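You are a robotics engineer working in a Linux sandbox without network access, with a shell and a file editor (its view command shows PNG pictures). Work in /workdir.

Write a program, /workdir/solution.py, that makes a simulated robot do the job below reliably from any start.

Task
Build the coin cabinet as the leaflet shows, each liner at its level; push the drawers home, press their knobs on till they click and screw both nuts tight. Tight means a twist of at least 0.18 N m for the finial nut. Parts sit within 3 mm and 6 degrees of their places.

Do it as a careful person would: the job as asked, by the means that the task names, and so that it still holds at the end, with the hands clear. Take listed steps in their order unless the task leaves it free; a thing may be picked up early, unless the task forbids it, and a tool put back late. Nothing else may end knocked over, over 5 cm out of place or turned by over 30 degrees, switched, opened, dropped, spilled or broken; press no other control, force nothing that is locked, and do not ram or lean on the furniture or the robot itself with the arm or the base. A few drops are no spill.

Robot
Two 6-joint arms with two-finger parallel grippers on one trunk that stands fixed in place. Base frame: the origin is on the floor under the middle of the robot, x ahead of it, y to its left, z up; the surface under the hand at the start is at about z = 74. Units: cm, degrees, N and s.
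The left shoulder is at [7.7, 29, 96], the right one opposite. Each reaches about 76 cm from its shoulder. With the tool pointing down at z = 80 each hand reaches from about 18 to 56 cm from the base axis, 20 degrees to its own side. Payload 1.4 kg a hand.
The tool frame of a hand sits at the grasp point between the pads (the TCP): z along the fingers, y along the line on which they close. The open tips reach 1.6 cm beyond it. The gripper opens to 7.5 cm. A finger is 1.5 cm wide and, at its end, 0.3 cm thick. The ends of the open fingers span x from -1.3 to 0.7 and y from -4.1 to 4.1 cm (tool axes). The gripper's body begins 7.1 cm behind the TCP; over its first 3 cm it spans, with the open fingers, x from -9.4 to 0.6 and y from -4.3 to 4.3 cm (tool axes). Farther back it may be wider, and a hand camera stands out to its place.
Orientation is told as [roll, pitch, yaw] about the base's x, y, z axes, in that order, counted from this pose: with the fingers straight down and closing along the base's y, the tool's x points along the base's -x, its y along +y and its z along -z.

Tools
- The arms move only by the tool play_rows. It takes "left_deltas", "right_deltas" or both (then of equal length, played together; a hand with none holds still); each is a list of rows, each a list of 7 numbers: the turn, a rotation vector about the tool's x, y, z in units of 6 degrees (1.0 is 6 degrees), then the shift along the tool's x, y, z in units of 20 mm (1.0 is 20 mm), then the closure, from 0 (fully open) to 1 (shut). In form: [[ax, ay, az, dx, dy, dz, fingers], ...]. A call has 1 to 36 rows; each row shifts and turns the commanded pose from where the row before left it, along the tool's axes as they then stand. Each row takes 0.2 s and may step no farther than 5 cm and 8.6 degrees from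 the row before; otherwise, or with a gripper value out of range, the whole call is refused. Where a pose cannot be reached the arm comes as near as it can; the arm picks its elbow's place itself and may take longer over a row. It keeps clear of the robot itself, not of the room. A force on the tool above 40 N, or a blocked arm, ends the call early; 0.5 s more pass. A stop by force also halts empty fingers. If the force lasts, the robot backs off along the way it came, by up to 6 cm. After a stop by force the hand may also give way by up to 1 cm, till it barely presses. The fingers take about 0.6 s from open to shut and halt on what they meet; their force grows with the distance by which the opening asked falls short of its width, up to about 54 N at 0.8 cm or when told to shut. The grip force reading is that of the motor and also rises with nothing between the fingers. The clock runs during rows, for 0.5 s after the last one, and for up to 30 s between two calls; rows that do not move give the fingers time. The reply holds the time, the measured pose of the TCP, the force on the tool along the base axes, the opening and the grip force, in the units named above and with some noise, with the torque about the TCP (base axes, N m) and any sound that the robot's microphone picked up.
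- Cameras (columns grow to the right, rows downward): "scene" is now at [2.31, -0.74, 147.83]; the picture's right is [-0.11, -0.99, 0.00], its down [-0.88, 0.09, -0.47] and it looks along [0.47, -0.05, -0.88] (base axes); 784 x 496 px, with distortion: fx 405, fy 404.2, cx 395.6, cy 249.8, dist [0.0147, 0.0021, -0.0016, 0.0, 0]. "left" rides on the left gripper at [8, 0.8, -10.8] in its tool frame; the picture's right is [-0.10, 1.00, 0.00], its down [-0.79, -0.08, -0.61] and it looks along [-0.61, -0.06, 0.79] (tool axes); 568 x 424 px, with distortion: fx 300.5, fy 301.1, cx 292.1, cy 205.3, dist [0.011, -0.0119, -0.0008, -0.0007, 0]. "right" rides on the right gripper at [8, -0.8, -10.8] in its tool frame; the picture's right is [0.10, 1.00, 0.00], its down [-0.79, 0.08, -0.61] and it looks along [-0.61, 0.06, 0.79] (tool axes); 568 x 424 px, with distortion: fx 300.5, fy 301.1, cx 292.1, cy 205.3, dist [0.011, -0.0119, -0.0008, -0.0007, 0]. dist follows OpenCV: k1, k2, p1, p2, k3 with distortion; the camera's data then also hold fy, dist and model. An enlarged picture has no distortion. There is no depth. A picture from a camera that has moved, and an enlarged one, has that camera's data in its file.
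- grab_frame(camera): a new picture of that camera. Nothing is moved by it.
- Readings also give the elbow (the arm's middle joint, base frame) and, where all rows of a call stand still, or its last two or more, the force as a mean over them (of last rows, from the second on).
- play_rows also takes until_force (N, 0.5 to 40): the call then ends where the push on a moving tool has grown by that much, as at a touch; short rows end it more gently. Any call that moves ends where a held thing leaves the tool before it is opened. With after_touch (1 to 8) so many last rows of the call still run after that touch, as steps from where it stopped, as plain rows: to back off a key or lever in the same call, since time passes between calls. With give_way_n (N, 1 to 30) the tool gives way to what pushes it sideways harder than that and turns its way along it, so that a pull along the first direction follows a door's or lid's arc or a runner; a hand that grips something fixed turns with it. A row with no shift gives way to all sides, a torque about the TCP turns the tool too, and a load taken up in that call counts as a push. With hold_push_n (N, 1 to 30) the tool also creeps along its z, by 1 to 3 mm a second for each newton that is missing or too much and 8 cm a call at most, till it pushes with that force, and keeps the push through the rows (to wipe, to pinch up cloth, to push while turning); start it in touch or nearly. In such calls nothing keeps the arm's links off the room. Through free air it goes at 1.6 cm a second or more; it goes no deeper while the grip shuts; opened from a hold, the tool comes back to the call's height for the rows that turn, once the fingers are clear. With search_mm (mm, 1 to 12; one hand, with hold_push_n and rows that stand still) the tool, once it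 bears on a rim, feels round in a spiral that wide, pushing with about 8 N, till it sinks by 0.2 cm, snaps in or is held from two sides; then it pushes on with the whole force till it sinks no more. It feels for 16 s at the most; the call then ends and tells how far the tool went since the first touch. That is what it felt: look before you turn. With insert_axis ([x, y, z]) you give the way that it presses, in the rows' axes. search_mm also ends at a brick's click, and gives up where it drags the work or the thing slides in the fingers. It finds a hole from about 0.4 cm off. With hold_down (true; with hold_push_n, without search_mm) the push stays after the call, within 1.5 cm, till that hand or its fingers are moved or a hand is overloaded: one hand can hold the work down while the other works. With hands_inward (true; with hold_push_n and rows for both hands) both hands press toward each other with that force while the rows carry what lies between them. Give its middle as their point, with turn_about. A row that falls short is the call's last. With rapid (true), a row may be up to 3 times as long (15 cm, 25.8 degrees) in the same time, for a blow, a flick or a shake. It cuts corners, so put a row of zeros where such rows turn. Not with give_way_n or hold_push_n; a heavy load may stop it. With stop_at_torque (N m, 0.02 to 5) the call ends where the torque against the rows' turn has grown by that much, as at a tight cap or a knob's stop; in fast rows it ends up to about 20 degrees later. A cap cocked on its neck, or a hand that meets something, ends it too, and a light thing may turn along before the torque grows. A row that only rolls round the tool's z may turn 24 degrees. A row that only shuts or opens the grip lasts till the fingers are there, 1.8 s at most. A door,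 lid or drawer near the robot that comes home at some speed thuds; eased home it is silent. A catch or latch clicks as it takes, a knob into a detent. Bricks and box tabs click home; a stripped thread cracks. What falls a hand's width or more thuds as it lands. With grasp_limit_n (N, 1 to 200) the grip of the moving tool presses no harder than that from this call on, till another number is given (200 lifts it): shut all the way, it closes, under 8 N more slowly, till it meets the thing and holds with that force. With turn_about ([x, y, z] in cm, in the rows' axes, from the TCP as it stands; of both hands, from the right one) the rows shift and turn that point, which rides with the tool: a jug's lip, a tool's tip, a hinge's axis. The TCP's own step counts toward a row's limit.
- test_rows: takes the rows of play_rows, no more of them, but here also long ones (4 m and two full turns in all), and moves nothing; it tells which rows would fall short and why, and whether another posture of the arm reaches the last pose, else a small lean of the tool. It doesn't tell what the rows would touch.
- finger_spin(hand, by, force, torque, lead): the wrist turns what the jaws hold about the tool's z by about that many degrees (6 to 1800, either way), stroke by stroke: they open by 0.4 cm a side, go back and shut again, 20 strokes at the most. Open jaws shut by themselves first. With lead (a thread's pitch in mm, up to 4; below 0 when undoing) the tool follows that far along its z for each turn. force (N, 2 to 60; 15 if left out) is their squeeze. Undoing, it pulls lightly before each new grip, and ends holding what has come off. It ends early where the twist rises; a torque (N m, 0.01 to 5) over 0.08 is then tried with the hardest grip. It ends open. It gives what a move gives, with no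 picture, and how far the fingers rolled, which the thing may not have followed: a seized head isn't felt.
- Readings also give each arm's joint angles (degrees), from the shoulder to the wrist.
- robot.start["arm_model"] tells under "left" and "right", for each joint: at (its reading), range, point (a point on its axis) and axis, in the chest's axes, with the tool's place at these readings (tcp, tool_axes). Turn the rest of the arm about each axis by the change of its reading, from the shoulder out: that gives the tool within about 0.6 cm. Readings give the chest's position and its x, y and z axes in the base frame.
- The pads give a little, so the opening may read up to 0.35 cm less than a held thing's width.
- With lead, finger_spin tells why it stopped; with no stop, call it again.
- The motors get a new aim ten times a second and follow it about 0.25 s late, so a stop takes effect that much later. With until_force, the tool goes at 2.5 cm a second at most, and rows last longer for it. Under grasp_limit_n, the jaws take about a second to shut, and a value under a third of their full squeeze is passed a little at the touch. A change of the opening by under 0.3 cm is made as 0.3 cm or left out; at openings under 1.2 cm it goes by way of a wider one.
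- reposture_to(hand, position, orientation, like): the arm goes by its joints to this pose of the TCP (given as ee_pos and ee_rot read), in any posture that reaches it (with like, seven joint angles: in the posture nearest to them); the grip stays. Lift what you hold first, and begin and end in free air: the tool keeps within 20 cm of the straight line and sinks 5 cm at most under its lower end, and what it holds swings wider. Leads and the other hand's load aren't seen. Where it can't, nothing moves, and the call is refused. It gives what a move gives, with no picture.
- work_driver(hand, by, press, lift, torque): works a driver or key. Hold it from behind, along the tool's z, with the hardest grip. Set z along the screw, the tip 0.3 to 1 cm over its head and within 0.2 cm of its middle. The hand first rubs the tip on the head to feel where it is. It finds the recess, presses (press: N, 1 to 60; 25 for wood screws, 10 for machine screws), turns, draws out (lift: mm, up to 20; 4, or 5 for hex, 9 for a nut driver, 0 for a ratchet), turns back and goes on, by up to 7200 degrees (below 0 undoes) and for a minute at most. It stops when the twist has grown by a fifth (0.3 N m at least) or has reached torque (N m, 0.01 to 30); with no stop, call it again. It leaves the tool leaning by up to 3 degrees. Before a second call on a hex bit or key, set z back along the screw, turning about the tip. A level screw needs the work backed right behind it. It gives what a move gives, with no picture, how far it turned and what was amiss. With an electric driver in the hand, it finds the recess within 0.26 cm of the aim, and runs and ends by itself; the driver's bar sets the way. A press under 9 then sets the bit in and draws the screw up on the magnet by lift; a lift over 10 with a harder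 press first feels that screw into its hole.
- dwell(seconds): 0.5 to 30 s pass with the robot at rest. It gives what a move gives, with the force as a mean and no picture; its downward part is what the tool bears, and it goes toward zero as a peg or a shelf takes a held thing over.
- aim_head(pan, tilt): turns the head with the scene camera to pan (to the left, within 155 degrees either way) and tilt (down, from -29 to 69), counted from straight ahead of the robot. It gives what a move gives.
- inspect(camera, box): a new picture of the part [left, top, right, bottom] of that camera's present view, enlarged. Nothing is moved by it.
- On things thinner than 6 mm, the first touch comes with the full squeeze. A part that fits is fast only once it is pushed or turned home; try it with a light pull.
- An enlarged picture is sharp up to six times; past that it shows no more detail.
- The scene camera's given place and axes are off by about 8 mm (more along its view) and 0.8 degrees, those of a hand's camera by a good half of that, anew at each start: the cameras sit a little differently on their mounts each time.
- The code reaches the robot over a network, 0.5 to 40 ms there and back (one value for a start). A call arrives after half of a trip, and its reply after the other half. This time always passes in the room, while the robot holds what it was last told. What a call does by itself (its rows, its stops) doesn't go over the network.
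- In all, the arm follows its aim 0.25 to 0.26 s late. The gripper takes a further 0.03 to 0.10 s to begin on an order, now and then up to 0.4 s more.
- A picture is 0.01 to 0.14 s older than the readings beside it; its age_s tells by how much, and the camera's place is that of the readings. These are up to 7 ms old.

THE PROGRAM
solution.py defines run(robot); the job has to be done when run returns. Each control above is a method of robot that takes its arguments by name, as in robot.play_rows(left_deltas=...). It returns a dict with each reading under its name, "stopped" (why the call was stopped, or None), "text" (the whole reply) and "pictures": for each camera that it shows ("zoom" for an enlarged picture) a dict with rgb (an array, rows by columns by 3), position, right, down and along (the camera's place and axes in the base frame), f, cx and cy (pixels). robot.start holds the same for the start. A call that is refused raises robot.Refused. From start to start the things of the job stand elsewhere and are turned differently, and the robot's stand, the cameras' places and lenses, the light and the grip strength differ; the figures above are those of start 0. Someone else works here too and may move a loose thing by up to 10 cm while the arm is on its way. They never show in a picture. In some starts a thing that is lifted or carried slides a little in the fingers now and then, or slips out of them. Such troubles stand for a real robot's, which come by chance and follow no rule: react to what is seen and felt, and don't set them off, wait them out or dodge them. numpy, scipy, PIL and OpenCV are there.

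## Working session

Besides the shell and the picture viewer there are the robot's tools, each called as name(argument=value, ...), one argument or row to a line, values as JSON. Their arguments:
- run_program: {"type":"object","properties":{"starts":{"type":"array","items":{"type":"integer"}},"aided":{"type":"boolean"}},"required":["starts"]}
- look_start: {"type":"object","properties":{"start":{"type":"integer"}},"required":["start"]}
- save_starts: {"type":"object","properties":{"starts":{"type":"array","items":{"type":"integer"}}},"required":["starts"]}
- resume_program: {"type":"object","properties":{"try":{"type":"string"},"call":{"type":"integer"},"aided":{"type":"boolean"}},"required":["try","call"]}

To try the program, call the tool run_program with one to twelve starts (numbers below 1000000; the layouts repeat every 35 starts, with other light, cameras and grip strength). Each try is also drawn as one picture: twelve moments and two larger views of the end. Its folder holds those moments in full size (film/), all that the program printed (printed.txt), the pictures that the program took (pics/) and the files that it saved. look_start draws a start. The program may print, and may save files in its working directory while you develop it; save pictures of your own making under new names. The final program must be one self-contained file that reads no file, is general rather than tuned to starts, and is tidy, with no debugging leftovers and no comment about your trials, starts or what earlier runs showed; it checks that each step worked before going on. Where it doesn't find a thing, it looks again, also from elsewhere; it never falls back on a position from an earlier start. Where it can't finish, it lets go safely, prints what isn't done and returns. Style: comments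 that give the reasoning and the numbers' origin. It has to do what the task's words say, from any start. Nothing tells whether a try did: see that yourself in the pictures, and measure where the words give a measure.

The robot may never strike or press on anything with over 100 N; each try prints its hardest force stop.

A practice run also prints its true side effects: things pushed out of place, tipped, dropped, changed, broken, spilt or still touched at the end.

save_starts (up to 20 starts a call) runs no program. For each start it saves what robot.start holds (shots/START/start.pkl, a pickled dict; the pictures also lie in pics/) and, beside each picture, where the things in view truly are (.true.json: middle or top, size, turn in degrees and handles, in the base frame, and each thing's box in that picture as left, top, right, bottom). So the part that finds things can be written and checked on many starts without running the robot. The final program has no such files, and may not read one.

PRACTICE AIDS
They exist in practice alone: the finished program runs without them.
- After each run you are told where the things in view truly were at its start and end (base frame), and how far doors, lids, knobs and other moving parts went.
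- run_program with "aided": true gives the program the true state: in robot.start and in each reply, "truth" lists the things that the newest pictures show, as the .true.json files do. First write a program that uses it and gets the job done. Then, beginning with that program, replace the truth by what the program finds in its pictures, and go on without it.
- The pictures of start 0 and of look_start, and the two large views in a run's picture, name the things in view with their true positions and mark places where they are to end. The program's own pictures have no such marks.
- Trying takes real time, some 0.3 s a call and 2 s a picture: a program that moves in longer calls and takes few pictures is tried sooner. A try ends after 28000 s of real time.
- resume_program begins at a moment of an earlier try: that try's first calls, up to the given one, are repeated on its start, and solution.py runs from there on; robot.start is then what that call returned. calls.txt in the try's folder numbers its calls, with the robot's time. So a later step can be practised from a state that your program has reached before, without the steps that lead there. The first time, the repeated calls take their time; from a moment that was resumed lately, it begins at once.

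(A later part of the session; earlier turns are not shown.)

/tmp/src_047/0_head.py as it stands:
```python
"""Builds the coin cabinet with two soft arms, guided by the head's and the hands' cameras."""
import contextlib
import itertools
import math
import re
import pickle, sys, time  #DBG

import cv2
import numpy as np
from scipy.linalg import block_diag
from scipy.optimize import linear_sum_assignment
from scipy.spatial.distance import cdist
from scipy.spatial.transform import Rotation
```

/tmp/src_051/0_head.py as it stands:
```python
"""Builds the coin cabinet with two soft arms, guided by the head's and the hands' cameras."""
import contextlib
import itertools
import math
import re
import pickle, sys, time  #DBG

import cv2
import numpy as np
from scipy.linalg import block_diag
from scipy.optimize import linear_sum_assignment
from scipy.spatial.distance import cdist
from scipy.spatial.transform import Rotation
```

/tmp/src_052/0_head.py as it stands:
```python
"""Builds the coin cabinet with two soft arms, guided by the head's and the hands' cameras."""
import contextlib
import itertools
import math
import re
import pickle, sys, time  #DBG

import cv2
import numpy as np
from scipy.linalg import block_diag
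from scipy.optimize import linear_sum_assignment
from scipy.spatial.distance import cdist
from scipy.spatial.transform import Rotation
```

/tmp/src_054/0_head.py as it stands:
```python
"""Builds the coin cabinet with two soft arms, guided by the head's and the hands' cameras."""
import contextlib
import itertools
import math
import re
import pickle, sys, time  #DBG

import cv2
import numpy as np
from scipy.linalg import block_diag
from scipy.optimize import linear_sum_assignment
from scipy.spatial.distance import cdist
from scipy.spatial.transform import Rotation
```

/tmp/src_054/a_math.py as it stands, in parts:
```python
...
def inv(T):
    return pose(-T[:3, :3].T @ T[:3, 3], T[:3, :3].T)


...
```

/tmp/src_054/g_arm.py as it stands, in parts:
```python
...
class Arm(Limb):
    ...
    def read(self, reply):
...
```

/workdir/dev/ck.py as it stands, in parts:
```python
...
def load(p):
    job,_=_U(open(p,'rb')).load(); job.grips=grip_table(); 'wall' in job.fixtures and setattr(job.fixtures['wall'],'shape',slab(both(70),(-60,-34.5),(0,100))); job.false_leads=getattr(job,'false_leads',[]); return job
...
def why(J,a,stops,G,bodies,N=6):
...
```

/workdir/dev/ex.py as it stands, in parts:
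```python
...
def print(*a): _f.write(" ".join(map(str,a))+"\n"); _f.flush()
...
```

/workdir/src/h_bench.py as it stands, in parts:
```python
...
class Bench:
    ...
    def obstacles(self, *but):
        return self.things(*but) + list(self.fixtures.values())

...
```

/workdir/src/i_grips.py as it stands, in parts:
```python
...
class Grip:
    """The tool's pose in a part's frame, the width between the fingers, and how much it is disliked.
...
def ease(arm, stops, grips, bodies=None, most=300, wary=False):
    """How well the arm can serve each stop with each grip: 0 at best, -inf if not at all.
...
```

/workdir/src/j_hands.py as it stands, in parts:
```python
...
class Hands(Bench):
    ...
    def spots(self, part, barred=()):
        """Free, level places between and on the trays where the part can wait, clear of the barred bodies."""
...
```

```bash
cd /workdir && sed -n 280,314p runs/056_start101/dbg.txt | cut -c1-220; sed -n 466,470p runs/056_start101/dbg.txt | cut -c1-200
```

```text
   spot drawer 4 [32.14 45.25 75.02] -1 0.99 488 False
SIDE [45.13 43.66 77.61] [ 0.01 -0.   -1.  ] [-1.    0.   -0.01] #14 c349
GRIP left -3.4540237514004484 [-6.69 -1.44  4.78] z [ 0.7   0.51 -0.5 ] x [0.4  0.29 0.87]
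travel left 1 legs to [38.94 35.01 80.71] [-20.  28. 138. -12.  56.  11.] lag [-0.09  0.76 -0.06 -0.5   0.16  0.59]
 look #15 c353 True [0.82, 0.86, 0.86] left [-0.13 -0.04 -0.03 -0.27  0.15 -0.05] 
      right side [ 0.08  0.08 -0.1   0.2   0.    0.17] 0.98/186 0.99/92 | 89 53 99 100
GRIP left -3.519281633223954 [-6.69 -1.44  4.78] z [ 0.7   0.51 -0.5 ] x [0.4  0.29 0.87]
SCOOP left [45.2  43.74 77.51] [-6.65  0.    4.78] [ 0.87  0.   -0.5 ] [ 1.3 -0.  -0. ] [ 2.9  -5.37  0.  ] [ 0.5   0.7  -0.51]
  before [-0.03 -0.01 -0.01  0.29  0.11  0.06] [0.2 0.7 0.2]
  under [-0.09  1.89 -0.15  0.05  0.04  0.35] [ 0.9 -1.5 -0.9] #16 c360
  risen [-0.05  4.67  5.13 -0.33 -0.33  0.14] [ 1.1 -1.1 -2.7] #17 c363
 closed 1.33
 look #18 c367 True [0.91, 0.55, 0.9] left [-0.1  -0.1  -0.06 -0.34  0.1  -0.11] 
      right side [-0.34  0.21 -0.56 -1.69 -0.14  0.75] 0.90/138 0.95/145 | 93 89 90 62
TROUBLE stand 1 there is no place to change the grip on the right side 
travel left 1 legs to [35.84 36.02 99.97] [-17. -24. 139.  18.  42.  38.] lag [ 0.09  0.62 -0.47 -0.19  0.15  0.78]
   spot green liner [42.87 -8.56 74.84] -180 1.0 404 False
   spot red liner [32.03 -8.63 74.84] 0 1.0 708 False
   spot blue liner [ 42.96 -21.58  74.83] -180 0.97 465 False
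   spot orange liner [ 32.11 -21.66  74.85] -180 0.93 792 False
   spot top [ 55.08 -11.07  75.68] 0 0.97 1144 False
   spot plinth [41.13 10.54 74.01] -11 0.89 1515 False
   spot drawer 1 [19.59 30.6  74.86] -1 0.97 742 False
   spot drawer 2 [19.82 45.64 74.94] -1 0.96 529 False
   spot drawer 3 [33.34 31.14 74.91] -4 0.98 860 False
   spot board [ 59.65 -27.77  74.74] 1 0.96 354 False
   spot nut 1 [ 70.49 -30.95  73.96] 7 1.0 57 False
   spot nut 2 [ 52.87 -24.32  74.78] 1 0.98 86 False
   spot knob 1 [ 54.09 -39.1   74.86] 1 0.8 74 False
   spot knob 2 [ 48.87 -31.63  75.64] 67 0.81 38 False
   spot knob 3 [ 30.41 -31.75  75.42] -8 0.87 58 False
   spot knob 4 [ 35.63 -31.71  75.42] 9 0.92 66 False
SIDE [42.05 38.97 96.57] [-0.18 -0.55 -0.81] [-0.94  0.34 -0.02] #19 c386
TROUBLE stand 1 there is no place to change the grip on the right side 
travel left 1 legs to [35.71 35.93 99.93] [-16. -25. 139.  18.  41.  38.] lag [ 0.23  0.67 -0.29 -0.69  0.11  0.42]
=== CHECKPOINT end call 538 real 266 t 524.2
      REPLY play_rows stopped in row 10 (left hand): the force on the tool changed by as much as was asked; the commanded pose now lies on the row's line, as far along as the tool got {'stopped in row
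travel left 1 legs to [ 25.06  34.31 112.18] [ 10. -30.  95.  80.   0.   0.] lag [-1.   -0.08 -0.34  0.52  0.59 -0.98]
tray off [-7.62 -0.06 -0.    0.02 -0.01 -1.18]
tray off [-0.09  0.03  0.    0.    0.   -0.1 ]
```

View /workdir/runs/056_start101/film.png

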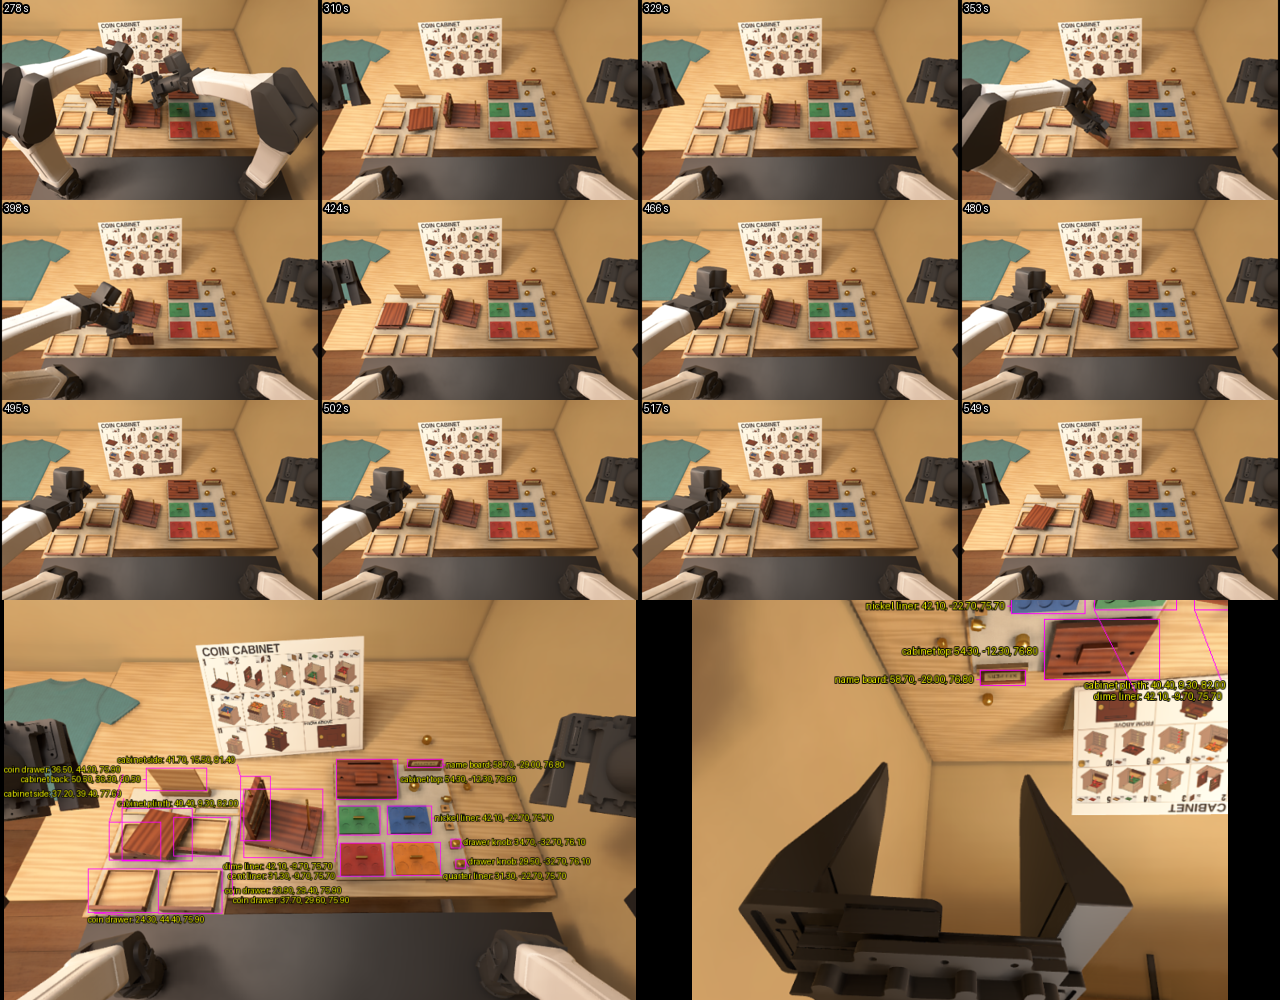

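```bash
cd /workdir && cat dev/ck.py | head -60; cat dev/t22.py
```

```text
# offline: load a checkpoint.  usage: exec(open('dev/ck.py').read()); J=load('runs/..../ck_x.pkl')
import glob,os,sys
exec(open('/workdir/src/0_head.py').read())
RESUME='';STOP='';SNAPS=0
os.makedirs('/tmp/ck',exist_ok=True); os.chdir('/tmp/ck')
exec(open('/workdir/dev/prelude.py').read()); os.chdir('/workdir')
for f in sorted(glob.glob('/workdir/src/[a-z]*.py')): exec(compile(open(f).read(),f,'exec'))
def log(*a): print(*a)
class _R: calls=0
def load(p):
    job,_=_U(open(p,'rb')).load(); job.grips=grip_table(); 'wall' in job.fixtures and setattr(job.fixtures['wall'],'shape',slab(both(70),(-60,-34.5),(0,100))); job.false_leads=getattr(job,'false_leads',[]); return job
def look(p):
    job,(arms,views,focus)=_U(open(p,'rb')).load(); job.false_leads=getattr(job,'false_leads',[]); return job,arms,views,focus
def show(views,bodies,things,sc=1,name='a'):
    ims=[_draw(v,bodies,things) for v in views]; h=max(i.shape[0] for i in ims)
    cv2.imwrite(f'/workdir/v/{name}.jpg',cv2.resize(np.hstack([np.pad(i,((0,h-i.shape[0]),(0,0),(0,0))) for i in ims]),None,fx=sc,fy=sc,interpolation=cv2.INTER_AREA),[1,92])
D=np.array((1,1,1,57.3,57.3,57.3))
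import json
def pic(path):
    d=json.load(open(path[:-4]+'.json')); d=d.get('camera',d) if isinstance(d.get('camera'),dict) else d
    d['rgb']=cv2.imread(path)[...,::-1].copy(); return d
def pics(run,kind=''): return sorted(glob.glob(f'/workdir/runs/{run}/pics/*{kind}.png'),key=lambda f:int(os.path.basename(f).split('_')[0]))
def why(J,a,stops,G,bodies,N=6):
    s0=ease(a,stops,G); s1=ease(a,stops,G,bodies); print(a.name,'joints ok',np.isfinite(s0).sum(),'%.1f'%s0.max(),'room ok',np.isfinite(s1).sum(),'%.1f'%s1.max()); out=[]
    for i,j in np.array(np.unravel_index(np.argsort(-s0.ravel())[:150],s0.shape)).T:
        if np.isfinite(s0[i,j]):
            T=stops[i].T@G[j].T; Ts=[drawn_back(T,G[j].back*k) for k in (0,.5,1)]+[shifted(T,stops[i].out*k) for k in (.5,1)]; q=a.backward(np.array(Ts))[0]
            out.append((a.room(q,bodies,G[j].width+.8,wary=False).min(),i,j,q,T))
    for room,i,j,q,T in sorted(out,key=lambda e:-e[0])[:N]:
        tr=clearance(placed(GUARD_BALLS,a.forward(q)[1]),GUARD_BALLS[:,3],[TRUNK]).min()
        k=TRUNK.shape; TRUNK.shape=slab((0,1),(0,1),(0,1))
        r={b.name:round(float(a.room(q,[b],G[j].width+.8,wary=False).min()),2) for b in bodies}; TRUNK.shape=k
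        print('  ',round(s0[i,j],1),'g%d'%j,'z',T[:3,2],'x',T[:3,0],'trunk %.2f'%tr,q[0].round(),{k:v for k,v in r.items() if v<0.2})
def kseat(J,i):
    d=J.drawers[i]; return Seat(lambda: d.world @ pose((0, 0, KNOB_HOLE), rot(EY, -90)),{}, (PIN_LENGTH,), air=0.6)
def snaps(run,a,b):
    L=open(f'/workdir/runs/{run}/dbg.txt').read().split('=== CHECKPOINT '); import re as _re
    on=False; out=[]
    for blk in L:
        if blk.startswith(b+' call'): break
        on=on or blk.startswith(a+' call')
        if on: out+=[int(x) for x in _re.findall(r'look #(\d+)',blk)]
    return out
def redo(run,n):
    global log,snap,dump
    J,arms,views,focus=look(f'/workdir/runs/{run}/s/{n:03d}.pkl'); J.views=views; k=log; log=lambda *a:None
    J.ok=J.measure(arms,focus); log=k; return J,arms,views,focus
def rectify(v,T,ys,zs,ppc=50):
    Y,Z=np.meshgrid(np.arange(ys[1],ys[0],-1/ppc),np.arange(zs[1],zs[0],-1/ppc)); px=v.project(at(T,np.dstack([0*Y,Y,Z])))[0]
    return v.sample(v.rgb,px)[...,::-1]
exec(open('/workdir/dev/ck.py').read())
import time
J=load('runs/054_start101/ck_right_side.pkl'); s=J.sides[1]
seat = Seat(J.in_cabinet(pose((0, -ROD_Y, SIDE_FOOT))), {}, (ROD_TIP - SIDE_FOOT, PLINTH_HEIGHT - SIDE_FOOT))
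def trial(name,T):
    s.T=T; t=time.time()
    m=J.plan(s,seat.stops(s.kind),lambda:J.spots(s))
    print(name,'plan',m and (m.arm.name,round(m.score,1),m.grip.T[:3,3],m.grip.T[:3,2],m.end.T[:3,3]),'%.1f s'%(time.time()-t))
    if m: return
    S=scoops(s,J.obstacles(s)); print('  scoops',len(S))
    try:
        a,w=best_grip(J.arms,[Stop(s.T,4*EZ)],S,J.obstacles(s)); print('  ',a.name,w.final.T[:3,3],w.final.T[:3,2],w.under,w.rise,'%.1f s'%(time.time()-t))
    except Trouble as e: print('  ',e)
trial('101',pickle.load(open('/tmp/fallen1.pkl','rb')))
for x,y,z,yaw in ((26,10,74,90),(26,10,74,60),(26,10,74,-90),(26,10,74,0),(26,10,74,180),(27,32,76,90),(27,32,76,-90),(38,45,76,90),(38,45,76,-90),(54,16,74,90),(54,16,74,-90)):
    for sign in both(1):
        T=flat_pose(x,y,z,yaw)@on_face(s.kind,sign)
        trial(f'{x,y,z,yaw} rails {"up" if T[2,1]>0 else "down"} top toward {T[:2,2].round(1)}',T)
```

```bash
cd /workdir && cat src/k_job*
```

```text
# ---------------------------------------------------------------------------
# The job, in the leaflet's order
# ---------------------------------------------------------------------------
PANEL_X = 51.0      # as far out as this the fingers still close square on a panel that faces the robot
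DRAGGED = spread((0.6, 0.6, 0.005), (0.03, 0.03, 2))        # the doubt in a tray that was slid along
TIGHT = 0.3         # N m; 0.18 are asked for, and the pads slip on the knurl long before the thread could strip


class Job(Hands):
    def prepare(self):
        for arm in self.arms:
            self.park(arm)
        self.turn_head(0, 58)
        self.survey(self.overview())
        log('missing', [p.name for p in self.parts if not p.found], self.order)  #DBG
        if self.order is None:
            raise Trouble('the leaflet could not be read')
        for arm, tray in zip(self.arms, self.trays.values()):
            self.get_bearings(arm, tray)
            self.park(arm)
        self.look_around(self.parts)

    def look_around(self, wanted):
        """Search for the wanted parts that the head does not find with the hands' cameras, which see behind things."""
        places = [(x, y, 0) for y in (-53, -34, -14, 14, 40) for x in (-14, 2, 18)]
        # A part that has been seen before is first looked for near that place.
        if len(wanted) == 1:
            places.sort(key=lambda place: np.linalg.norm(at(self.between, place) - wanted[0].middle))
        for place in places:
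            point, arm = at(self.between, place), self.left if place[1] > 0 else self.right
            if not all(part.found for part in wanted) and not arm.held and self.watch(arm, point, distances=(20, 26)):
                self.look([arm], {})
                overview = Overview([arm.view()])
                for part in wanted:
                    if not part.found and part.kind in FACES:
                        self.search(part, overview)
                self.search_brass(overview)
                log('looked around', place, [p.name for p in self.parts if not p.found])  #DBG
                self.park(arm)

    def in_cabinet(self, T):
        return lambda: self.plinth.world @ T

    def site(self, x=40.0, yaw=0.0):
        """A place for the cabinet midway between the trays and clear of the leaflet.

        Facing the robot at x = 40, both hands reach over its rods and square on to its back.
        """
        T = self.between
        x = min(x, self.fixtures['leaflet'].T[0, 3] - (10.5 if yaw else 12.5))
        return flat_pose(*at(T, (x - T[0, 3], 0, 0))[:2], TABLE_Z, yaw_of(T) + yaw)

    def keep_free(self):
        """The room that the cabinet and the way of its drawers take up at either of its sites."""
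        return Body('site', slab((-18, 14), both(11), (0, 15)), self.site())

    def clear(self, zone):
        """Set the loose parts aside that lie in the zone."""
        for part in self.parts:
            if part.found and part.parent is None and part is not self.plinth:
                balls = skin(part, np.eye(4))
                if clearance(balls[None, :, :3], balls[:, 3], [zone])[0] < 0:
                    log('CLEAR', part.name)  #DBG
                    self.set_aside(part, self.spots(part, [self.keep_free()]))

    def set_plinth(self):
        site = self.site()
        self.clear(Body('site', slab(both(7.3), both(9.2), (0, 15)), site))
        seen = False
        for _ in range(5):
            for arm in self.arms:
                self.park(arm)
            seen |= self.orient_plinth()
            distance, angle = apart(self.plinth.T, site)[0], wrap(yaw_of(self.plinth.T) - yaw_of(site))
            log('plinth', seen, distance, angle)  #DBG
            if seen and distance < 1.5 and abs(angle) < 5:
                return
            if not seen and abs(angle) > 90:
                self.plinth.T = self.plinth.T @ flat_pose(0, 0, 0, 180)
            # More than a quarter turn would cross the hands, so a larger one is made in two goes.
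            self.carry_plinth(site @ flat_pose(0, 0, 0, angle / 2 if seen and abs(angle) > 105 else 0), 12.5)
        raise Trouble('the plinth does not face the front')

    def turn_cabinet(self, slack=1):
        """The hand rolls by 118 degrees at most. For its camera to pass over the cabinet when it brings a
        knob, the front has to be farther out and turned away from the right shoulder.

        Pressing on knobs may shift it; it is brought back once it is off by slack times 1.5 cm or 5 degrees.
        """
        site = self.site(45.0, -12.0)
        # The lowest drawer will need the room in front.
        zone = slab(both(7.6), both(9.5), (0, 15))
        zone.solid((-17, 0), both(6.3), (PLINTH_HEIGHT, 15))
        for _ in range(2):
            distance, angle = apart(self.plinth.T, site)
            log('cabinet', distance, angle)  #DBG
            if max(distance / 1.5, angle / 5) < slack or any(arm.held for arm in self.arms):
                return
            self.clear(Body('site', zone, site))
            for arm in self.arms:
                self.park(arm)
            self.carry_plinth(site, ROD_TIP - 0.6)

    def need(self, part):
        """Search for the part if it has been lost."""
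        if not part.found:
            for arm in self.arms:
                self.park(arm)
            self.survey(self.overview())
            self.look_around([part])
        if not part.found:
            raise Trouble(f'the {part.name} is not found')

    def within_reach(self, part):
        """Whether any grip reaches the part. Once tries at it have failed, there has to be some reach to spare."""
        for arm in self.arms:
            spare = 1.2 * min(len(arm.taboos), 2) * unit((part.middle - arm.base) * (1, 1, 0))
            stops = [Stop(shifted(stop.T, spare), stop.out) for stop in pick_stops(part)]
            if np.isfinite(ease(arm, stops, self.grips[part.kind]).max()):
                return True
        return False

    def rake(self, part):
        """Draw a nut or a knob nearer by 7 cm, under the shut fingers. It may tumble, and has to be found anew."""
        def hold(drawn):
            return flat_pose(*part.middle[:2], part.middle[2] + part.shape.profile[:, 1].max(), heading) @ pose(-drawn * EX)

        arm = self.nearest(part.middle)
        heading = math.degrees(math.atan2(*(part.middle - arm.base)[1::-1]))
        grip = best_grip([arm], [Stop(hold(drawn), 2 * EZ) for drawn in (0, 7)], rakes(), self.obstacles(part))[1]
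        self.park(arm.other)
        arm.open_to(0, grasp_limit_n=20)
        self.travel(arm, arm.reach(shifted(hold(0) @ grip.T, 2 * EZ)))
        self.see_loose(arm, part)
        arm.settle(hold(0) @ grip.T, within=0.2, tries=3)
        way = arm.reach([hold(drawn) @ grip.T for drawn in range(8)])
        arm.play(arm.paced(way + arm.aim - arm.q + arm.lead(-4 * EZ, part.middle), 2))
        log('raked', gap(arm.tool.T, hold(7) @ grip.T), arm.force)  #DBG
        part.found = False
        arm.relax()
        arm.slide(shifted(arm.tool.T, 3 * EZ))

    def fit_part(self, part, seat, host, finish=None):
        # After a mishap the part may well be in its seat, also if the head has taken it to be loose there.
        near = part.parent is None and part.way_out is None and seat.near(part)
        if (part.parent is host or not part.found or near) and self.find_in_seat(part, seat, host):
            return
        self.need(part)
        if isinstance(part.shape, Turned) and part.parent is None and not self.within_reach(part):
            self.rake(part)
            self.need(part)
        arm, stop = self.fetch(part, seat)
        self.put(arm, seat, stop, host, finish or self.looks_home)

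    def fit_side(self, side, y):
        seat = Seat(self.in_cabinet(pose((0, y, SIDE_FOOT))), {self.plinth: NUDGED},
                    (ROD_TIP - SIDE_FOOT, PLINTH_HEIGHT - SIDE_FOOT))
        self.fit_part(side, seat, self.plinth)

    def between_sides(self, x, z):
        """The pose at the height z of the cabinet, midway between the sides as they truly stand."""
        def where():
            left, right = (at(side.T, (x, 0, z - SIDE_FOOT)) for side in self.sides)
            return self.plinth.world @ flat_pose(*(left + right)[:2] / 2, z, math.degrees(math.atan2(right[0] - left[0], 2 * ROD_Y)))
        return where

    def carcass(self):
        return {self.plinth: NUDGED, **dict.fromkeys(self.sides, LOOSE_FIT)}

    def fit_back(self):
        mouth = self.between_sides(4.81, TOP_FOOT)
        drop = TOP_FOOT - PLINTH_HEIGHT
        self.fit_part(self.back, Seat(lambda: mouth() @ pose((0, 0, -drop)), self.carcass(), (drop, drop - 0.53)), self.plinth)

    def fit_liner(self, i):
        """The drawers are alike, so the liner goes into any that it can be brought to."""
        def seat(drawer):
            # The drawer's front stands 1.1 cm above its walls and is passed a little to the rear.
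            return Seat(lambda: drawer.world @ pose(LINER_SEAT), {drawer: NUDGED}, (DRAWER_WALL - LINER_SEAT[2],),
                        air=1.45, aside=0.35 * EX)

        liner, drawers = self.liners[self.order[i]], self.drawers
        if liner.found and liner.parent is None and liner.way_out is None:
            k = next((k for k in range(i, 4) if drawers[k].found
                      and self.plan(liner, seat(drawers[k]).stops(liner.kind), lambda: self.spots(liner))), i)
            drawers[i], drawers[k] = drawers[k], drawers[i]
        self.need(drawers[i])
        # Right before the robot's plate there is no room for the hand.
        point = at(drawers[i].world, LINER_SEAT)
        if point[0] < 30 and not any(np.isfinite(ease(arm, seat(drawers[i]).stops(liner.kind), self.grips[liner.kind],
                                                      self.obstacles(liner)).max()) for arm in self.arms):
            self.set_aside(drawers[i], [s for s in self.spots(drawers[i], [self.keep_free()]) if 30 < at(s.T, LINER_SEAT)[0] < 44])
        self.fit_part(liner, seat(drawers[i]), drawers[i])

    def fit_drawer(self, drawer, level):
        # It goes in half a centimetre high, to clear the rails' ends, and is let go where the hand has room.
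        shorts = (1.5, 2.5, 3.3) if level > PLINTH_HEIGHT else (1.5, 2.5, 3.5, 4.5)
        self.fit_part(drawer, Seat(self.between_sides(DRAWER_FRONT, level + 0.5), self.carcass(), (DRAWER_LENGTH,),
                                   -EX, shorts, sink=0.5), self.plinth)

    def push_home(self, drawer, level, click=False):
        """Push on the drawer's front, or on its knob, until it is flush with the sides and, if need be, a click is heard."""
        seat = Seat(self.between_sides(DRAWER_FRONT, level), self.carcass(), out=-EX)
        knob = next((k for k in self.knobs if k.parent is drawer), None)
        for beyond in (0.1, 0.3, 0.6, None):
            log('push home', seat.depth(drawer))  #DBG
            # A knob that has twice borne double the force that it takes has snapped in between two calls, unheard.
            loose = click and not self.clicked() and beyond in (0.1, 0.3)
            # 0.3 cm are allowed; the cameras are good to 0.1 cm.
            if seat.depth(drawer) < (0.2 if knob else 0.14) and not loose:
                return
            if beyond is None:
                raise Trouble(f'{drawer.name} does not go home')
            point = (-KNOB_LENGTH * bool(knob), 0, KNOB_HOLE)
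            self.push(drawer, point, seat, beyond, SLIDING, (lambda arm: self.press(arm, knob, seat)) if loose else None)

    def choose(self, parts, i, seat):
        """Of alike parts, bring the one that is easiest to get to the seat to the place i in their list."""
        scores = {}
        for k in range(i, len(parts)):
            if parts[i].found and parts[i].parent is None and parts[k].found and max(scores.values(), default=-9) < -1:
                move = self.plan(parts[k], seat.stops(parts[k].kind), lambda: self.spots(parts[k]))
                scores[k] = move.score if move else -np.inf
        k = max(scores, key=scores.get, default=i)
        log('choose', scores)  #DBG
        parts[i], parts[k] = parts[k], parts[i]
        return parts[i]

    def fit_knob(self, i):
        def finish(arms, seat, stop):
            arm = arms[0]
            for radius in (0.6, 0.9, None):
                if self.clicked():
                    break
                # The drawer and the grip give, so a pin beside the hole feels much like one in it.
                self.see_held(arms, seat, knob.shape.corners)
                log('  pin: depth %.2f astray %.2f' % (seat.depth(knob), self.astray(arm, seat, stop.twin)), 'drawer out %.2f' % (DRAWER_FRONT - drawer.T[0, 3]))  #DBG
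                if (ajar := DRAWER_FRONT - drawer.T[0, 3]) > 0.3:
                    arm.slide(shifted(arm.tool.T, -ajar * seat.outward()), 3)
                    drawer.T = shifted(drawer.T, ajar * EX)
                if seat.depth(knob) < 0.55 * PIN_LENGTH:
                    self.press(arm, knob, seat)
                    break
                if radius is None or self.astray(arm, seat, stop.twin) > 0.7:
                    break
                self.wiggle(arm, seat, stop.twin, radius)
                self.feed(arm, seat, stop.twin, -0.15, 0.17, 0.3, 0.2)
            if self.clicked():
                knob.move_to(seat.pose(0, stop.twin))
            return self.clicked()

        drawer = self.drawers[i]
        seat = Seat(lambda: drawer.world @ pose((0, 0, KNOB_HOLE), rot(EY, -90)),
                    {self.plinth: NUDGED, drawer: SLIDING}, (PIN_LENGTH,), air=0.6)
        if not self.clicked() and self.knobs[i].found and self.knobs[i].parent is None and self.knobs[i].way_out is None:
            # A pin that had stuck may have drawn the drawer out.
            if DRAWER_FRONT - drawer.T[0, 3] > 0.6:
                self.push_home(drawer, DRAWER_LEVELS[i])
            self.turn_cabinet(2)
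        knob = self.choose(self.knobs, i, seat)
        if not self.clicked():
            self.fit_part(knob, seat, drawer, finish)
        knob.found, knob.parent = True, drawer
        knob.move_to(seat.where())
        self.push_home(drawer, DRAWER_LEVELS[i], click=True)
        if not self.clicked():
            if not self.find_in_seat(knob, seat, drawer) or seat.depth(knob) > 0.25:
                raise Trouble(f'the {knob.name} does not snap in')
            print(f'The {knob.name} is pressed on as far as it goes, but no click was heard.')

    def press(self, arm, knob, seat):
        """Press the knob on. If the cabinet slides away before it clicks, the other hand holds that down for a second go."""
        self.bear_on(arm, knob, seat)
        if not self.clicked():
            with self.held_down(arm.other):
                self.bear_on(arm, knob, seat)

    @contextlib.contextmanager
    def held_down(self, arm):
        """Within this block the arm's fingertips lean on the top liner with 20 N, so that the cabinet does not slide."""
        gap_left, before = 0.3, arm.q
        tips = [(x, y, DRAWER_LEVELS[-1] + LINER_SEAT[2] + 0.55 + gap_left) for x, y in ((2, 0), (1.5, -2), (1.5, 2), (-2.5, 0))]
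        grips = [grip for tip in tips for angle in range(0, 180, 30)
                 for grip in pinches([tip], rot(EZ, angle) @ EY, range(-45, 46, 15), 0, abs(tip[1]) / 4)]
        grip = best_grip([arm], [Stop(self.plinth.T, 3 * EZ)], grips, self.obstacles(), wary=True)[1]
        arm.open_to(0, grasp_limit_n=20)
        self.travel(arm, arm.reach(shifted(self.plinth.T @ grip.T, 3 * EZ)))
        self.look([arm], {self.plinth: 9 * NUDGED}, at(self.plinth.T, self.plinth.shape.corners))
        arm.settle(self.plinth.T @ grip.T, within=0.2, tries=3)
        try:
            arm.slide(shifted(arm.tool.T, -gap_left * EZ), 2)
            arm.play(arm.paced([arm.aim + arm.lead(-20 * EZ, at(arm.tool.T, FINGERTIP * EZ))], 2))
            log('  hold down', gap(arm.tool.T, self.plinth.T @ grip.T), arm.force)  #DBG
            yield
        finally:
            log('  held down', gap(arm.tool.T, self.plinth.T @ grip.T), arm.force)  #DBG
            arm.relax()
            arm.slide(shifted(arm.tool.T, 3 * EZ))
        self.travel(arm, before)

    def bear_on(self, arm, knob, seat):
        """Bear on the knob, 2 N harder at each step, until it snaps in or the cabinet slides, as it does at about 12 N if left free."""
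        point, start, inward, gone = knob.middle, arm.tool.T, -seat.outward(), 0
        for i in range(13):
            if self.clicked() or gone > 0.9:
                break
            # The joints' friction would lead the push aside, so the hand is steered back onto the pin's axis.
            aim = arm.aim + arm.lead(2 * inward, point) + 0.7 * (arm.reach(shifted(start, gone * inward)) - arm.q)
            # A pin that has caught on the rim comes free when it is rubbed round.
            rub = [arm.lead(2 * rot(inward, angle) @ EZ, point) for angle in range(0, 360, 60)] * (i > 2)
            arm.play(arm.paced(aim + np.array([*rub, np.zeros(6)]), 3))
            gone = (arm.tool.T - start)[:3, 3] @ inward
            log('  press', 2 * i + 2, (arm.tool.T - start)[:3, 3] @ seat.where()[:3, :3], arm.force, self.link.heard)  #DBG
        arm.relax()
        # The pin's last stretch and the give of the wrist make up 0.6 cm at most.
        self.plinth.T = shifted(self.plinth.T, max(0, gone - 0.6) * inward * (1, 1, 0))

    def fit_top(self):
        if self.top.found and self.top.parent is None and self.top.way_out is None:
            self.turn_cabinet(2)
        self.fit_part(self.top, Seat(self.in_cabinet(pose((0, 0, TOP_FOOT))), {self.plinth: NUDGED}, (ROD_TIP - TOP_FOOT,)),
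                      self.plinth)

    def fit_nut(self, i, y):
        rest = TOP_FOOT + TOP_THICKNESS + NUT_RUN
        seat = Seat(self.in_cabinet(pose((0, y, rest))), {self.plinth: NUDGED, self.top: LOOSE_FIT}, (ROD_TIP - rest,), air=0.7)
        self.fit_part(self.choose(self.nuts, i, seat), seat, self.plinth)

    def longest_stroke(self, nut):
        """By how many degrees the nut can be turned in one stroke at most, and the arm and the grip that begin it."""
        strokes = []
        for arm, T in itertools.product(self.arms, spinners()):
            poses = np.array([flat_pose(0, 0, 0, -angle) @ T for angle in range(0, 720, 6)])
            q, slack = arm.backward(nut.world @ poses)
            good = (slack > 4) & (arm.room(q, self.obstacles(nut), NUT_WIDTH + 1.8, wary=False) > 0.2)
            good[1:] &= np.abs(np.diff(q, axis=0)).max(1) < 20
            # The hand comes and goes at a stroke's beginning.
            starts = np.flatnonzero(arm.backward(drawn_back(nut.world @ poses[:60], 3.3))[1] > 2)
            strokes += [(6 * good[k:].argmin() - 6, arm, Grip(poses[k], NUT_WIDTH, 0, 3.3)) for k in starts]
        return max(strokes, key=lambda stroke: stroke[0], default=(0, None, None))

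    def screw_tight(self, nut):
        """Run the nut down with a light grip until it bears, then tighten it slowly with the hardest."""
        def hold(angle):
            return nut.world @ flat_pose(0, 0, -NUT_PITCH * angle / 360, -angle) @ grip.T

        span, arm, grip = self.longest_stroke(nut)
        log('SCREW', arm and arm.name, span)  #DBG
        if span < 45:
            raise Trouble(f'no hand can turn the {nut.name}')
        self.park(arm.other)
        self.close_on(arm, nut, grip, lambda: hold(0), 20)
        home, bears = TOP_FOOT + TOP_THICKNESS, False
        for _ in range(int(NUT_RUN / NUT_PITCH * 360 / span) + 8):
            angles = spaced(0, min(span, 70), 2) if bears else spaced(0, span, 8)
            felt = arm.twist(arm.reach([hold(angle) for angle in angles]), TIGHT if bears else TIGHT / 2)
            turned = wrap(-yaw_of(arm.tool.T @ inv(hold(0))) - 120) + 120
            log('  stroke', round(turned), felt, arm.torque, gap(arm.tool.T, hold(turned))[:3], arm.opening, 'z %.2f' % (nut.T[2, 3] - home))  #DBG
            arm.open_to(NUT_WIDTH + 1.6)
            nut.T[2, 3] = home if felt else max(home, nut.T[2, 3] - NUT_PITCH * turned / 360)
            arm.play(arm.reach([hold(angle) for angle in spaced(turned, 0, 8)]))
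            if bears and felt:
                break
            bears = felt
            # Each grip pulls the soft arm's aim a little aside, which would add up.
            arm.aim = arm.q
            arm.settle(hold(0), within=0.1, tries=4)
            self.pinch(arm, nut, grip, 200 if bears else 20)
        else:
            raise Trouble(f'the {nut.name} does not get tight')
        arm.slide(drawn_back(arm.tool.T, grip.back))
        around = at(nut.world, nut.shape.corners)
        seen = self.look([arm], {self.top: LOOSE_FIT, nut: spread((0.03, 0.03, 0.3), 0.3)}, around, around)
        log('  nut', seen, nut.T[:3, 3] - (0, 0, home))  #DBG
        if not seen or nut.T[2, 3] > home + 0.4:
            raise Trouble(f'the {nut.name} is not down on the top')

    def fit_board(self):
        seat = Seat(lambda: self.top.world @ pose((4.78, 0, 0.3)), {self.plinth: NUDGED, self.top: LOOSE_FIT}, (TOP_THICKNESS - 0.3,))
        self.fit_part(self.board, seat, self.top)

    @contextlib.contextmanager
    def loaded(self, tray):
        """Within this block, what stands on the tray moves with it."""
        riders = [p for p in self.parts if p.found and p.parent is None
                  and np.all(np.abs(at(inv(tray.T), p.middle)[:2]) < tray.shape.hi[0, :2])]
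        for part in riders:
            part.attach(tray)
        try:
            yield
        finally:
            for part in riders:
                part.attach(None)

    def draw_near(self, tray, panel):
        """The fingers cannot close square on a panel at the far end of the reach, and askew it would jam
        in its slot. So its tray is first drawn nearer, by the panel."""
        for _ in range(3):
            distance = panel.T[0, 3] - PANEL_X
            log('DRAW', distance)  #DBG
            if distance < 1.5 or abs(at(inv(tray.T), panel.middle)[0] - 15.2) > 1:
                return
            # The soft arm stays about a centimetre behind.
            pull = -(distance + 1) * tray.T[:3, 0]
            arm, grip = best_grip(self.arms, [Stop(panel.T, pull)], hooks(panel.kind), self.obstacles(panel))
            self.park(arm.other)
            self.close_on(arm, panel, grip, lambda: panel.T @ grip.T, 12)
            before = arm.tool.T[:3, 3]
            arm.slide(shifted(arm.tool.T, pull), 2.5)
            arm.relax()
            with self.loaded(tray):
                tray.T = shifted(tray.T, (arm.tool.T[:3, 3] - before) * (1, 1, 0))
                arm.open_to(grip.width + 2)
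                arm.slide(drawn_back(arm.tool.T, 3.5))
                if not self.look([arm], {tray: DRAGGED}, at(tray.T, tray.shape.corners)):
                    raise Trouble(f'the {tray.name} is not seen')

    def put_back(self, tray):
        """Push a tray that was drawn near back to its place, by the holder of the panel."""
        point = (14.38, 0, 2.3) if tray.kind == 'left tray' else (14.3, -5.6, 1.4)
        for _ in range(3):
            distance = (self.homes[tray] - tray.T)[:3, 3] @ tray.T[:3, 0]
            log('tray off', gap(tray.T, self.homes[tray]) * (1, 1, 1, 57, 57, 57))  #DBG
            if distance < 1.5:
                return
            home = tray.T @ pose((distance, 0, 0))
            with self.loaded(tray):
                self.push(tray, point, Seat(lambda: home, out=-EX), 0, DRAGGED)

    def steps(self):
        """The steps' names, what does each, and whether the job has to stop if it fails."""
        left, right = self.trays.values()
        steps = [('survey', self.prepare, True), ('plinth', self.set_plinth, True),
                 ('left tray near', lambda: self.draw_near(left, self.back), False),
                 ('left side', lambda: self.fit_side(self.sides[0], ROD_Y), True),
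                 ('right side', lambda: self.fit_side(self.sides[1], -ROD_Y), True),
                 ('back', self.fit_back, True), ('left tray back', lambda: self.put_back(left), False),
                 ('turn cabinet', self.turn_cabinet, False)]
        for i, level in enumerate(DRAWER_LEVELS):
            steps += [(f'liner {i + 1}', lambda i=i: self.fit_liner(i), True),
                      (f'drawer {i + 1}', lambda i=i, z=level: self.fit_drawer(self.drawers[i], z), True),
                      (f'push {i + 1}', lambda i=i, z=level: self.push_home(self.drawers[i], z), True)]
        steps += [(f'knob {i + 1}', lambda i=i: self.fit_knob(i), True) for i in range(4)]
        steps += [('top', self.fit_top, True), ('right tray near', lambda: self.draw_near(right, self.board), False)]
        for i, y in enumerate(both(ROD_Y)):
            steps += [(f'nut {i + 1}', lambda i=i, y=y: self.fit_nut(i, y), True),
                      (f'screw {i + 1}', lambda i=i: self.screw_tight(self.nuts[i]), True)]
        return steps + [('board', self.fit_board, True), ('right tray back', lambda: self.put_back(right), False),
                        ('check', self.check_drawers, True)]

    def check_drawers(self):
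        """The work on the cabinet may have shaken a drawer out."""
        for arm in self.arms:
            self.park(arm)
        front = at(self.plinth.T, corners((DRAWER_FRONT - 2, -7, 0), (DRAWER_FRONT, 7, TOP_FOOT)))
        arms = [self.right] * self.watch(self.right, front.mean(0), self.drawers, distances=(11, 16), outward=-self.plinth.T[:3, 0])
        if not self.look(arms, {**self.carcass(), **dict.fromkeys(self.drawers, SLIDING)}, front):
            raise Trouble('the drawers are not seen')
        for drawer, level in zip(self.drawers, DRAWER_LEVELS):
            self.push_home(drawer, level)

    def stand_by(self, arm):
        """Take a hand out of the head's view. What it holds stays upright."""
        if not arm.held:
            # The fingers may still be round something.
            arm.open_to(min(FULL_OPENING, arm.opening + 1.4))
            if arm.room(arm.q[None], self.obstacles(), arm.opening, wary=False)[0] < 1:
                with contextlib.suppress(Trouble):
                    arm.slide(drawn_back(arm.tool.T, 3.3))
            return self.park(arm)
        q, slack = arm.backward(np.array([pose((x, arm.side * y, z), rot(EZ, yaw) @ arm.tool.T[:3, :3]) for x, y, z, yaw
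                                          in itertools.product((24, 30, 36), (28, 36), (100, 105), range(0, 360, 20))]))
        for k in np.argsort(np.abs(q - arm.q) @ JOINT_REACH + 1000 * (slack < 3))[:3]:
            if slack[k] >= 3 and self.travel(arm, q[k], must=False):
                return None

    def unload(self, arm):
        """Set down what the hand holds, if there is a place for it."""
        if arm.held and (spot := self.best_stop(arm, self.spots(arm.held))):
            self.set_down(arm, spot)

    def abandon(self, arm):
        """What the hand could not set down in a free place is lowered until it bears on something."""
        if arm.held:
            drop = at(arm.held.world, arm.held.shape.corners)[:, 2].min() - TABLE_Z
            way, slack = arm.backward(np.array(line(arm.tool.T, shifted(arm.tool.T, -drop * EZ))))
            with contextlib.suppress(Trouble):
                arm.play(arm.paced(way[np.minimum.accumulate(slack) > 0], 2), until_force=10)
            self.let_go(arm, None)

    def recover(self, failures):
        """Free the hands and take stock, since things may have slipped or been moved."""
        for arm in self.arms:
            arm.relax()
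            if arm.held:
                with contextlib.suppress(Trouble):
                    self.check_grip(arm)
        # An empty hand goes first, since it may be in the other's way.
        for arm in sorted(self.arms, key=lambda a: a.held is not None):
            # A fresh grip may do better, but the thin panels would not stand on their own.
            if failures > 1 and arm.held and arm.held.kind not in ('back', 'board'):
                self.unload(arm)
            self.stand_by(arm)
        if self.between is not None:
            self.survey(self.overview())

    def attempt(self, name, step):
        """Try a step up to ten times. Returns whether it was done."""
        self.link.heard, self.left.taboos, self.right.taboos = '', [], []
        for failures in range(10):
            try:
                if failures:
                    self.recover(failures)
                step()
                return True
            # A refused call, or a fit that breaks down on a poor picture, is met like any other trouble.
            except Exception as trouble:
                print(f'{name}: {trouble}')
                for arm in self.arms:
                    arm.taboos.append(arm.q)
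                log('TROUBLE', name, trouble, '' if isinstance(trouble, Trouble) else traceback.format_exc())  #DBG
        return False

    def finish(self):
        """Leave the hands empty and clear, and the trays in their places."""
        for action, things in ((self.unload, self.arms), (self.abandon, self.arms), (self.stand_by, self.arms),
                               (self.put_back, self.homes), (self.stand_by, self.arms)):
            for thing in things:
                try:
                    action(thing)
                except Exception as trouble:
                    print(f'tidying up: {trouble}')
```

```bash
cd /workdir && cat > dev/t23.py <<'E'
exec(open('/workdir/dev/ck.py').read())
import time
J=load('runs/056_start101/ck_end.pkl'); s=J.sides[1]; a=J.left
print(a.held.name, inv(s.T)[:3,3], inv(s.T)[:3,2], inv(s.T)[:3,0])
sp=J.spots(s); print(len(sp))
g=Grip(inv(s.T),a.grip.width,0,a.grip.back,a.grip.firm)
why(J,a,sp,[g],J.obstacles(a.tool))
s0=ease(a,sp,[g]); s1=ease(a,sp,[g],J.obstacles(a.tool),3000)
print(np.isfinite(s0).sum(), np.isfinite(s1).sum())
E
python3 dev/t23.py
```

```text
right side [-6.01  0.    4.77] [ 0.87  0.03 -0.5 ] [0.5  0.01 0.87]
445
left joints ok 38 -0.1 room ok 0 -inf
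   -0.8 g0 z [ 0.03 -0.87 -0.5 ] x [ 0.01 -0.5   0.87] trunk 1.30 [ -4.  81.  46.  43. -59. -98.] {'table': -0.72, 'leaflet': -0.82}
   -1.0 g0 z [ 0.03 -0.87 -0.5 ] x [ 0.01 -0.5   0.87] trunk 1.30 [ -10.   45.  159.  -44.  -58. -111.] {'left tray': -0.97, 'drawer 1': -0.82, 'table': -0.72}
   -0.8 g0 z [ 0.03 -0.87 -0.5 ] x [ 0.01 -0.5   0.87] trunk 1.30 [  -9.   43.  154.  -37.  -58. -109.] {'left tray': -0.98, 'drawer 1': -0.87, 'table': -0.72}
   -0.3 g0 z [ 0.03 -0.87 -0.5 ] x [ 0.01 -0.5   0.87] trunk 1.30 [ -4.  70.  70.  30. -59. -99.] {'left tray': -1.1, 'back': -0.14, 'table': -0.72}
   -1.7 g0 z [ 0.03 -0.87 -0.5 ] x [ 0.01 -0.5   0.87] trunk 1.30 [  1.  84.  39.  55. -59. -90.] {'table': -0.72, 'leaflet': -1.13}
   -1.3 g0 z [-0.03  0.87 -0.5 ] x [-0.01  0.5   0.87] trunk 1.30 [-5. 81. 46. 64. 60. 79.] {'left tray': -1.15, 'back': -0.06, 'table': -0.72}
38 0
```

```bash
cd /workdir && sed -n 1,135p src/f_plan*
```

```text
# ---------------------------------------------------------------------------
# Keeping clear: the arm is a cloud of balls (x, y, z, radius), the room a set of boxes.
# The hand's sizes come from the data sheet and from its outline in the head's camera.
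# ---------------------------------------------------------------------------
FULL_OPENING, FINGERTIP = 7.5, 1.6
# A finger is a wedge with a flat inner face. Per z of the tool: x from, x to, thickness.
FINGER = np.array([(-6.5, -9.4, 1.0, 2.7), (-5, -9.2, 0.9, 2.4), (-4, -6.2, 0.85, 2.0), (-3, -4.6, 0.8, 1.5),
                   (-1.5, -3.2, 0.72, 0.9), (0, -2.1, 0.68, 0.55), (FINGERTIP, -0.8, 0.65, 0.3)])
TRAVEL_MARGIN = 1.3     # cm; the soft arm trails its path by up to a centimetre
JOINT_REACH = np.array([0.75, 0.75, 0.65, 0.4, 0.3, 0.2])    # cm that a degree of each joint moves the hand


def finger_balls():
    balls = []
    for z in 1.45 - np.cumsum(np.r_[0, np.linspace(0.3, 0.8, 14)]):
        lo, hi, thickness = (np.interp(z, FINGER[:, 0], FINGER[:, k]) for k in (1, 2, 3))
        r = thickness / 2
        balls += [(x, r, z, r) for x in spaced(lo + r, hi - r, max(0.5, 1.5 * r))]
        if r > 0.4:
            balls += [(x, thickness - 0.2, z, 0.2) for x in (lo + 0.2, hi - 0.2)]
    return np.array(balls)


def palm_balls():
    rail = [(x, y, -7.5, 1.25) for x in spaced(-8.5, 0.2, 1.5) for y in spaced(-3.6, 3.6, 1.5)]
    motor = [(-4.4, 0, z, 3.1) for z in (-10.5, -12.5, -14.5)] + [(-8.2, y, -9.6, 1.7) for y in both(0.7)]
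    camera = [(x, 0, -12.3, 1.9) for x in (0, 2.2, 4.4, 6.6)] + [(9.0, y, -12.1, 2.1) for y in both(0.8)]
    return np.array(rail + motor + camera)


FINGER_BALLS, PALM_BALLS = finger_balls(), palm_balls()
# The links' balls as weights on the skeleton's points, and their radii with a margin.
LINK_WEIGHTS = np.vstack([np.linspace(a, b, n + 1)[1:] for a, b, n in zip(np.eye(6), np.eye(6)[1:], (6, 2, 7, 2, 1))])
LINK_RADII = np.repeat([4.8, 5.4, 4.6, 4.2, 4.0], (4, 4, 7, 2, 1))
# Toward the other arm the robot keeps the links farther off by so much, as test_rows tells.
LINK_BERTH = np.repeat([3.0, 1.5, 1.0], (8, 7, 3))
# The robot's own parts: the plate that carries the arms, the head's mast and the arms' feet. The robot cuts
# a move short where these balls round the hand would meet them; the sizes are those that test_rows tells.
PLATE, MAST = ((-25, 16.5), both(43.6), (79, 86.5)), ((-10, 9), both(9), (60, 155))
TRUNK = Body('trunk', slab(*PLATE))
for spans in (MAST, ((-1, 13), (23, 37), (86, 103)), ((-1, 13), (-37, -23), (86, 103))):
    TRUNK.shape.solid(*spans)
GUARD_BALLS = np.array([(x, k * y, z, r) for k in both(1) for x, y, z, r in (
    (0, 3.6, 1.8, 1.2), (-1.1, 3.4, -2, 2.6), (-0.6, 5.1, -5.5, 2.2), (-7.2, 4.1, -6.6, 3.2), (-4.5, 0, -11.8, 2.8), (8.4, 0, -12, 2.1))])


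def hand_balls(opening):
    finger = FINGER_BALLS + (0, opening / 2, 0, 0)
    return np.vstack([finger, finger * (1, -1, 1, 1), PALM_BALLS])


def skin(body, frame):
    """Points on the faces of the body's boxes, as balls in the given frame."""
    points = []
    for lo, hi in zip(body.shape.lo, body.shape.hi):
        grid = np.stack(np.meshgrid(*[spaced(a, b, 1.2) for a, b in zip(lo, hi)]), -1).reshape(-1, 3)
        points.append(grid[((grid == lo) | (grid == hi)).any(1)])
    points = at(inv(frame) @ body.world, np.vstack(points))
    return np.c_[points, np.zeros(len(points))]


def placed(balls, T):
    """The balls' centres at each of the poses, as (poses, balls, 3)."""
    return balls[:, :3] @ np.swapaxes(T[:, :3, :3], 1, 2) + T[:, None, :3, 3]


def clearance(centres, radii, bodies, cap=TRAVEL_MARGIN):
    """For each set of centres, the least gap between its balls and the bodies, up to cap."""
    points, radius = centres.reshape(-1, 3), np.tile(radii, len(centres))
    low, high = np.ascontiguousarray(points.T) - radius - cap, np.ascontiguousarray(points.T) + radius + cap
    lowest, highest = low.min(1), high.max(1)
    gaps = np.full(len(points), cap)
    for body in bodies:
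        T = body.world
        box = at(T, body.shape.corners)
        lo, hi = box.min(0), box.max(0)
        if np.all(lowest < hi) and np.all(highest > lo):
            near = np.flatnonzero(np.all(low < hi[:, None], 0) & np.all(high > lo[:, None], 0))
            if len(near):
                distance = box_distance(at(inv(T), points[near]), body.shape.lo, body.shape.hi).min(1)
                gaps[near] = np.minimum(gaps[near], distance - radius[near])
    return gaps.reshape(centres.shape[:2]).min(1)


class Limb:
    """An arm's geometry, with what the cameras have shown about the errors of its readings.

    The errors are a twist of the arm's base (cm, radians), a fixed offset of each joint and a
    second offset of each that changes as the arm moves (degrees). Postures are readings.
    """
    DRIFT = np.array([0.08, 0.12, 0.12, 0.35, 0.35, 0.35])

    def __init__(self, side):
        self.side, self.base = side, np.array([6.0, 30.0 * side, 96.0])
        self.errors = np.zeros(18)
        self.doubt = block_diag(spread((1.2, 1.2, 0.6), 0.8), np.diag(np.r_[[0.5] * 3, [2.5] * 3, self.DRIFT] ** 2))
        self.q, self.opening, self.other = np.zeros(6), FULL_OPENING, None
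        # After mishaps: how much more room the trunk is given (cm), and the postures in which they came about.
        self.shyness, self.taboos = 0.0, []

    def mounting(self, errors):
        return nudged(pose(self.base), errors[:6]) @ pose(-self.base)

    def forward(self, q, errors=None):
        """The skeleton's points and the tool's pose as they truly are at the readings q."""
        errors = self.errors if errors is None else errors
        joints, T = skeleton(q + errors[6:12] + errors[12:], self.base)
        return at(self.mounting(errors), joints), self.mounting(errors) @ T

    def backward(self, T):
        return posture(inv(self.mounting(self.errors)) @ T, self.base, self.errors[6:12] + self.errors[12:])

    def balls(self):
        """The whole arm where it is now, without the small balls of the fingers' upper corners."""
        joints, T = self.forward(self.q)
        hand = hand_balls(self.opening)
        hand = hand[hand[:, 3] != 0.2]
        return np.vstack([at(T, hand[:, :3]), LINK_WEIGHTS @ joints]), np.r_[hand[:, 3], LINK_RADII]

    def room(self, q, bodies, opening, cargo=None, wary=True):
        """The clearance at each posture from the bodies and, if wary, from the other arm."""
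        joints, T = self.forward(q)
        hand = hand_balls(opening) if cargo is None else np.vstack([hand_balls(opening), cargo])
        centres, radii = np.hstack([placed(hand, T), LINK_WEIGHTS @ joints]), np.r_[hand[:, 3], LINK_RADII]
        # The wrist is bulkier sideways than its balls, which matters only beside the wall.
        room = np.min([clearance(centres, radii, bodies), clearance(placed(GUARD_BALLS, T), GUARD_BALLS[:, 3] + self.shyness, [TRUNK]),
                       clearance(LINK_WEIGHTS @ joints, LINK_RADII + 2.5, [b for b in bodies if b.name == 'wall'])], 0)
        if wary:
            theirs, sizes = self.other.balls()
            sizes[-len(LINK_BERTH):] += LINK_BERTH
            radii[-len(LINK_BERTH):] += LINK_BERTH
            reach = radii + sizes.max() + TRAVEL_MARGIN
            i, j = np.nonzero(np.all((centres > theirs.min(0) - reach[:, None]) & (centres < theirs.max(0) + reach[:, None]), 2))
            if len(i):
                np.minimum.at(room, i, (cdist(centres[i, j], theirs) - sizes).min(1) - radii[j] - 0.7)
```

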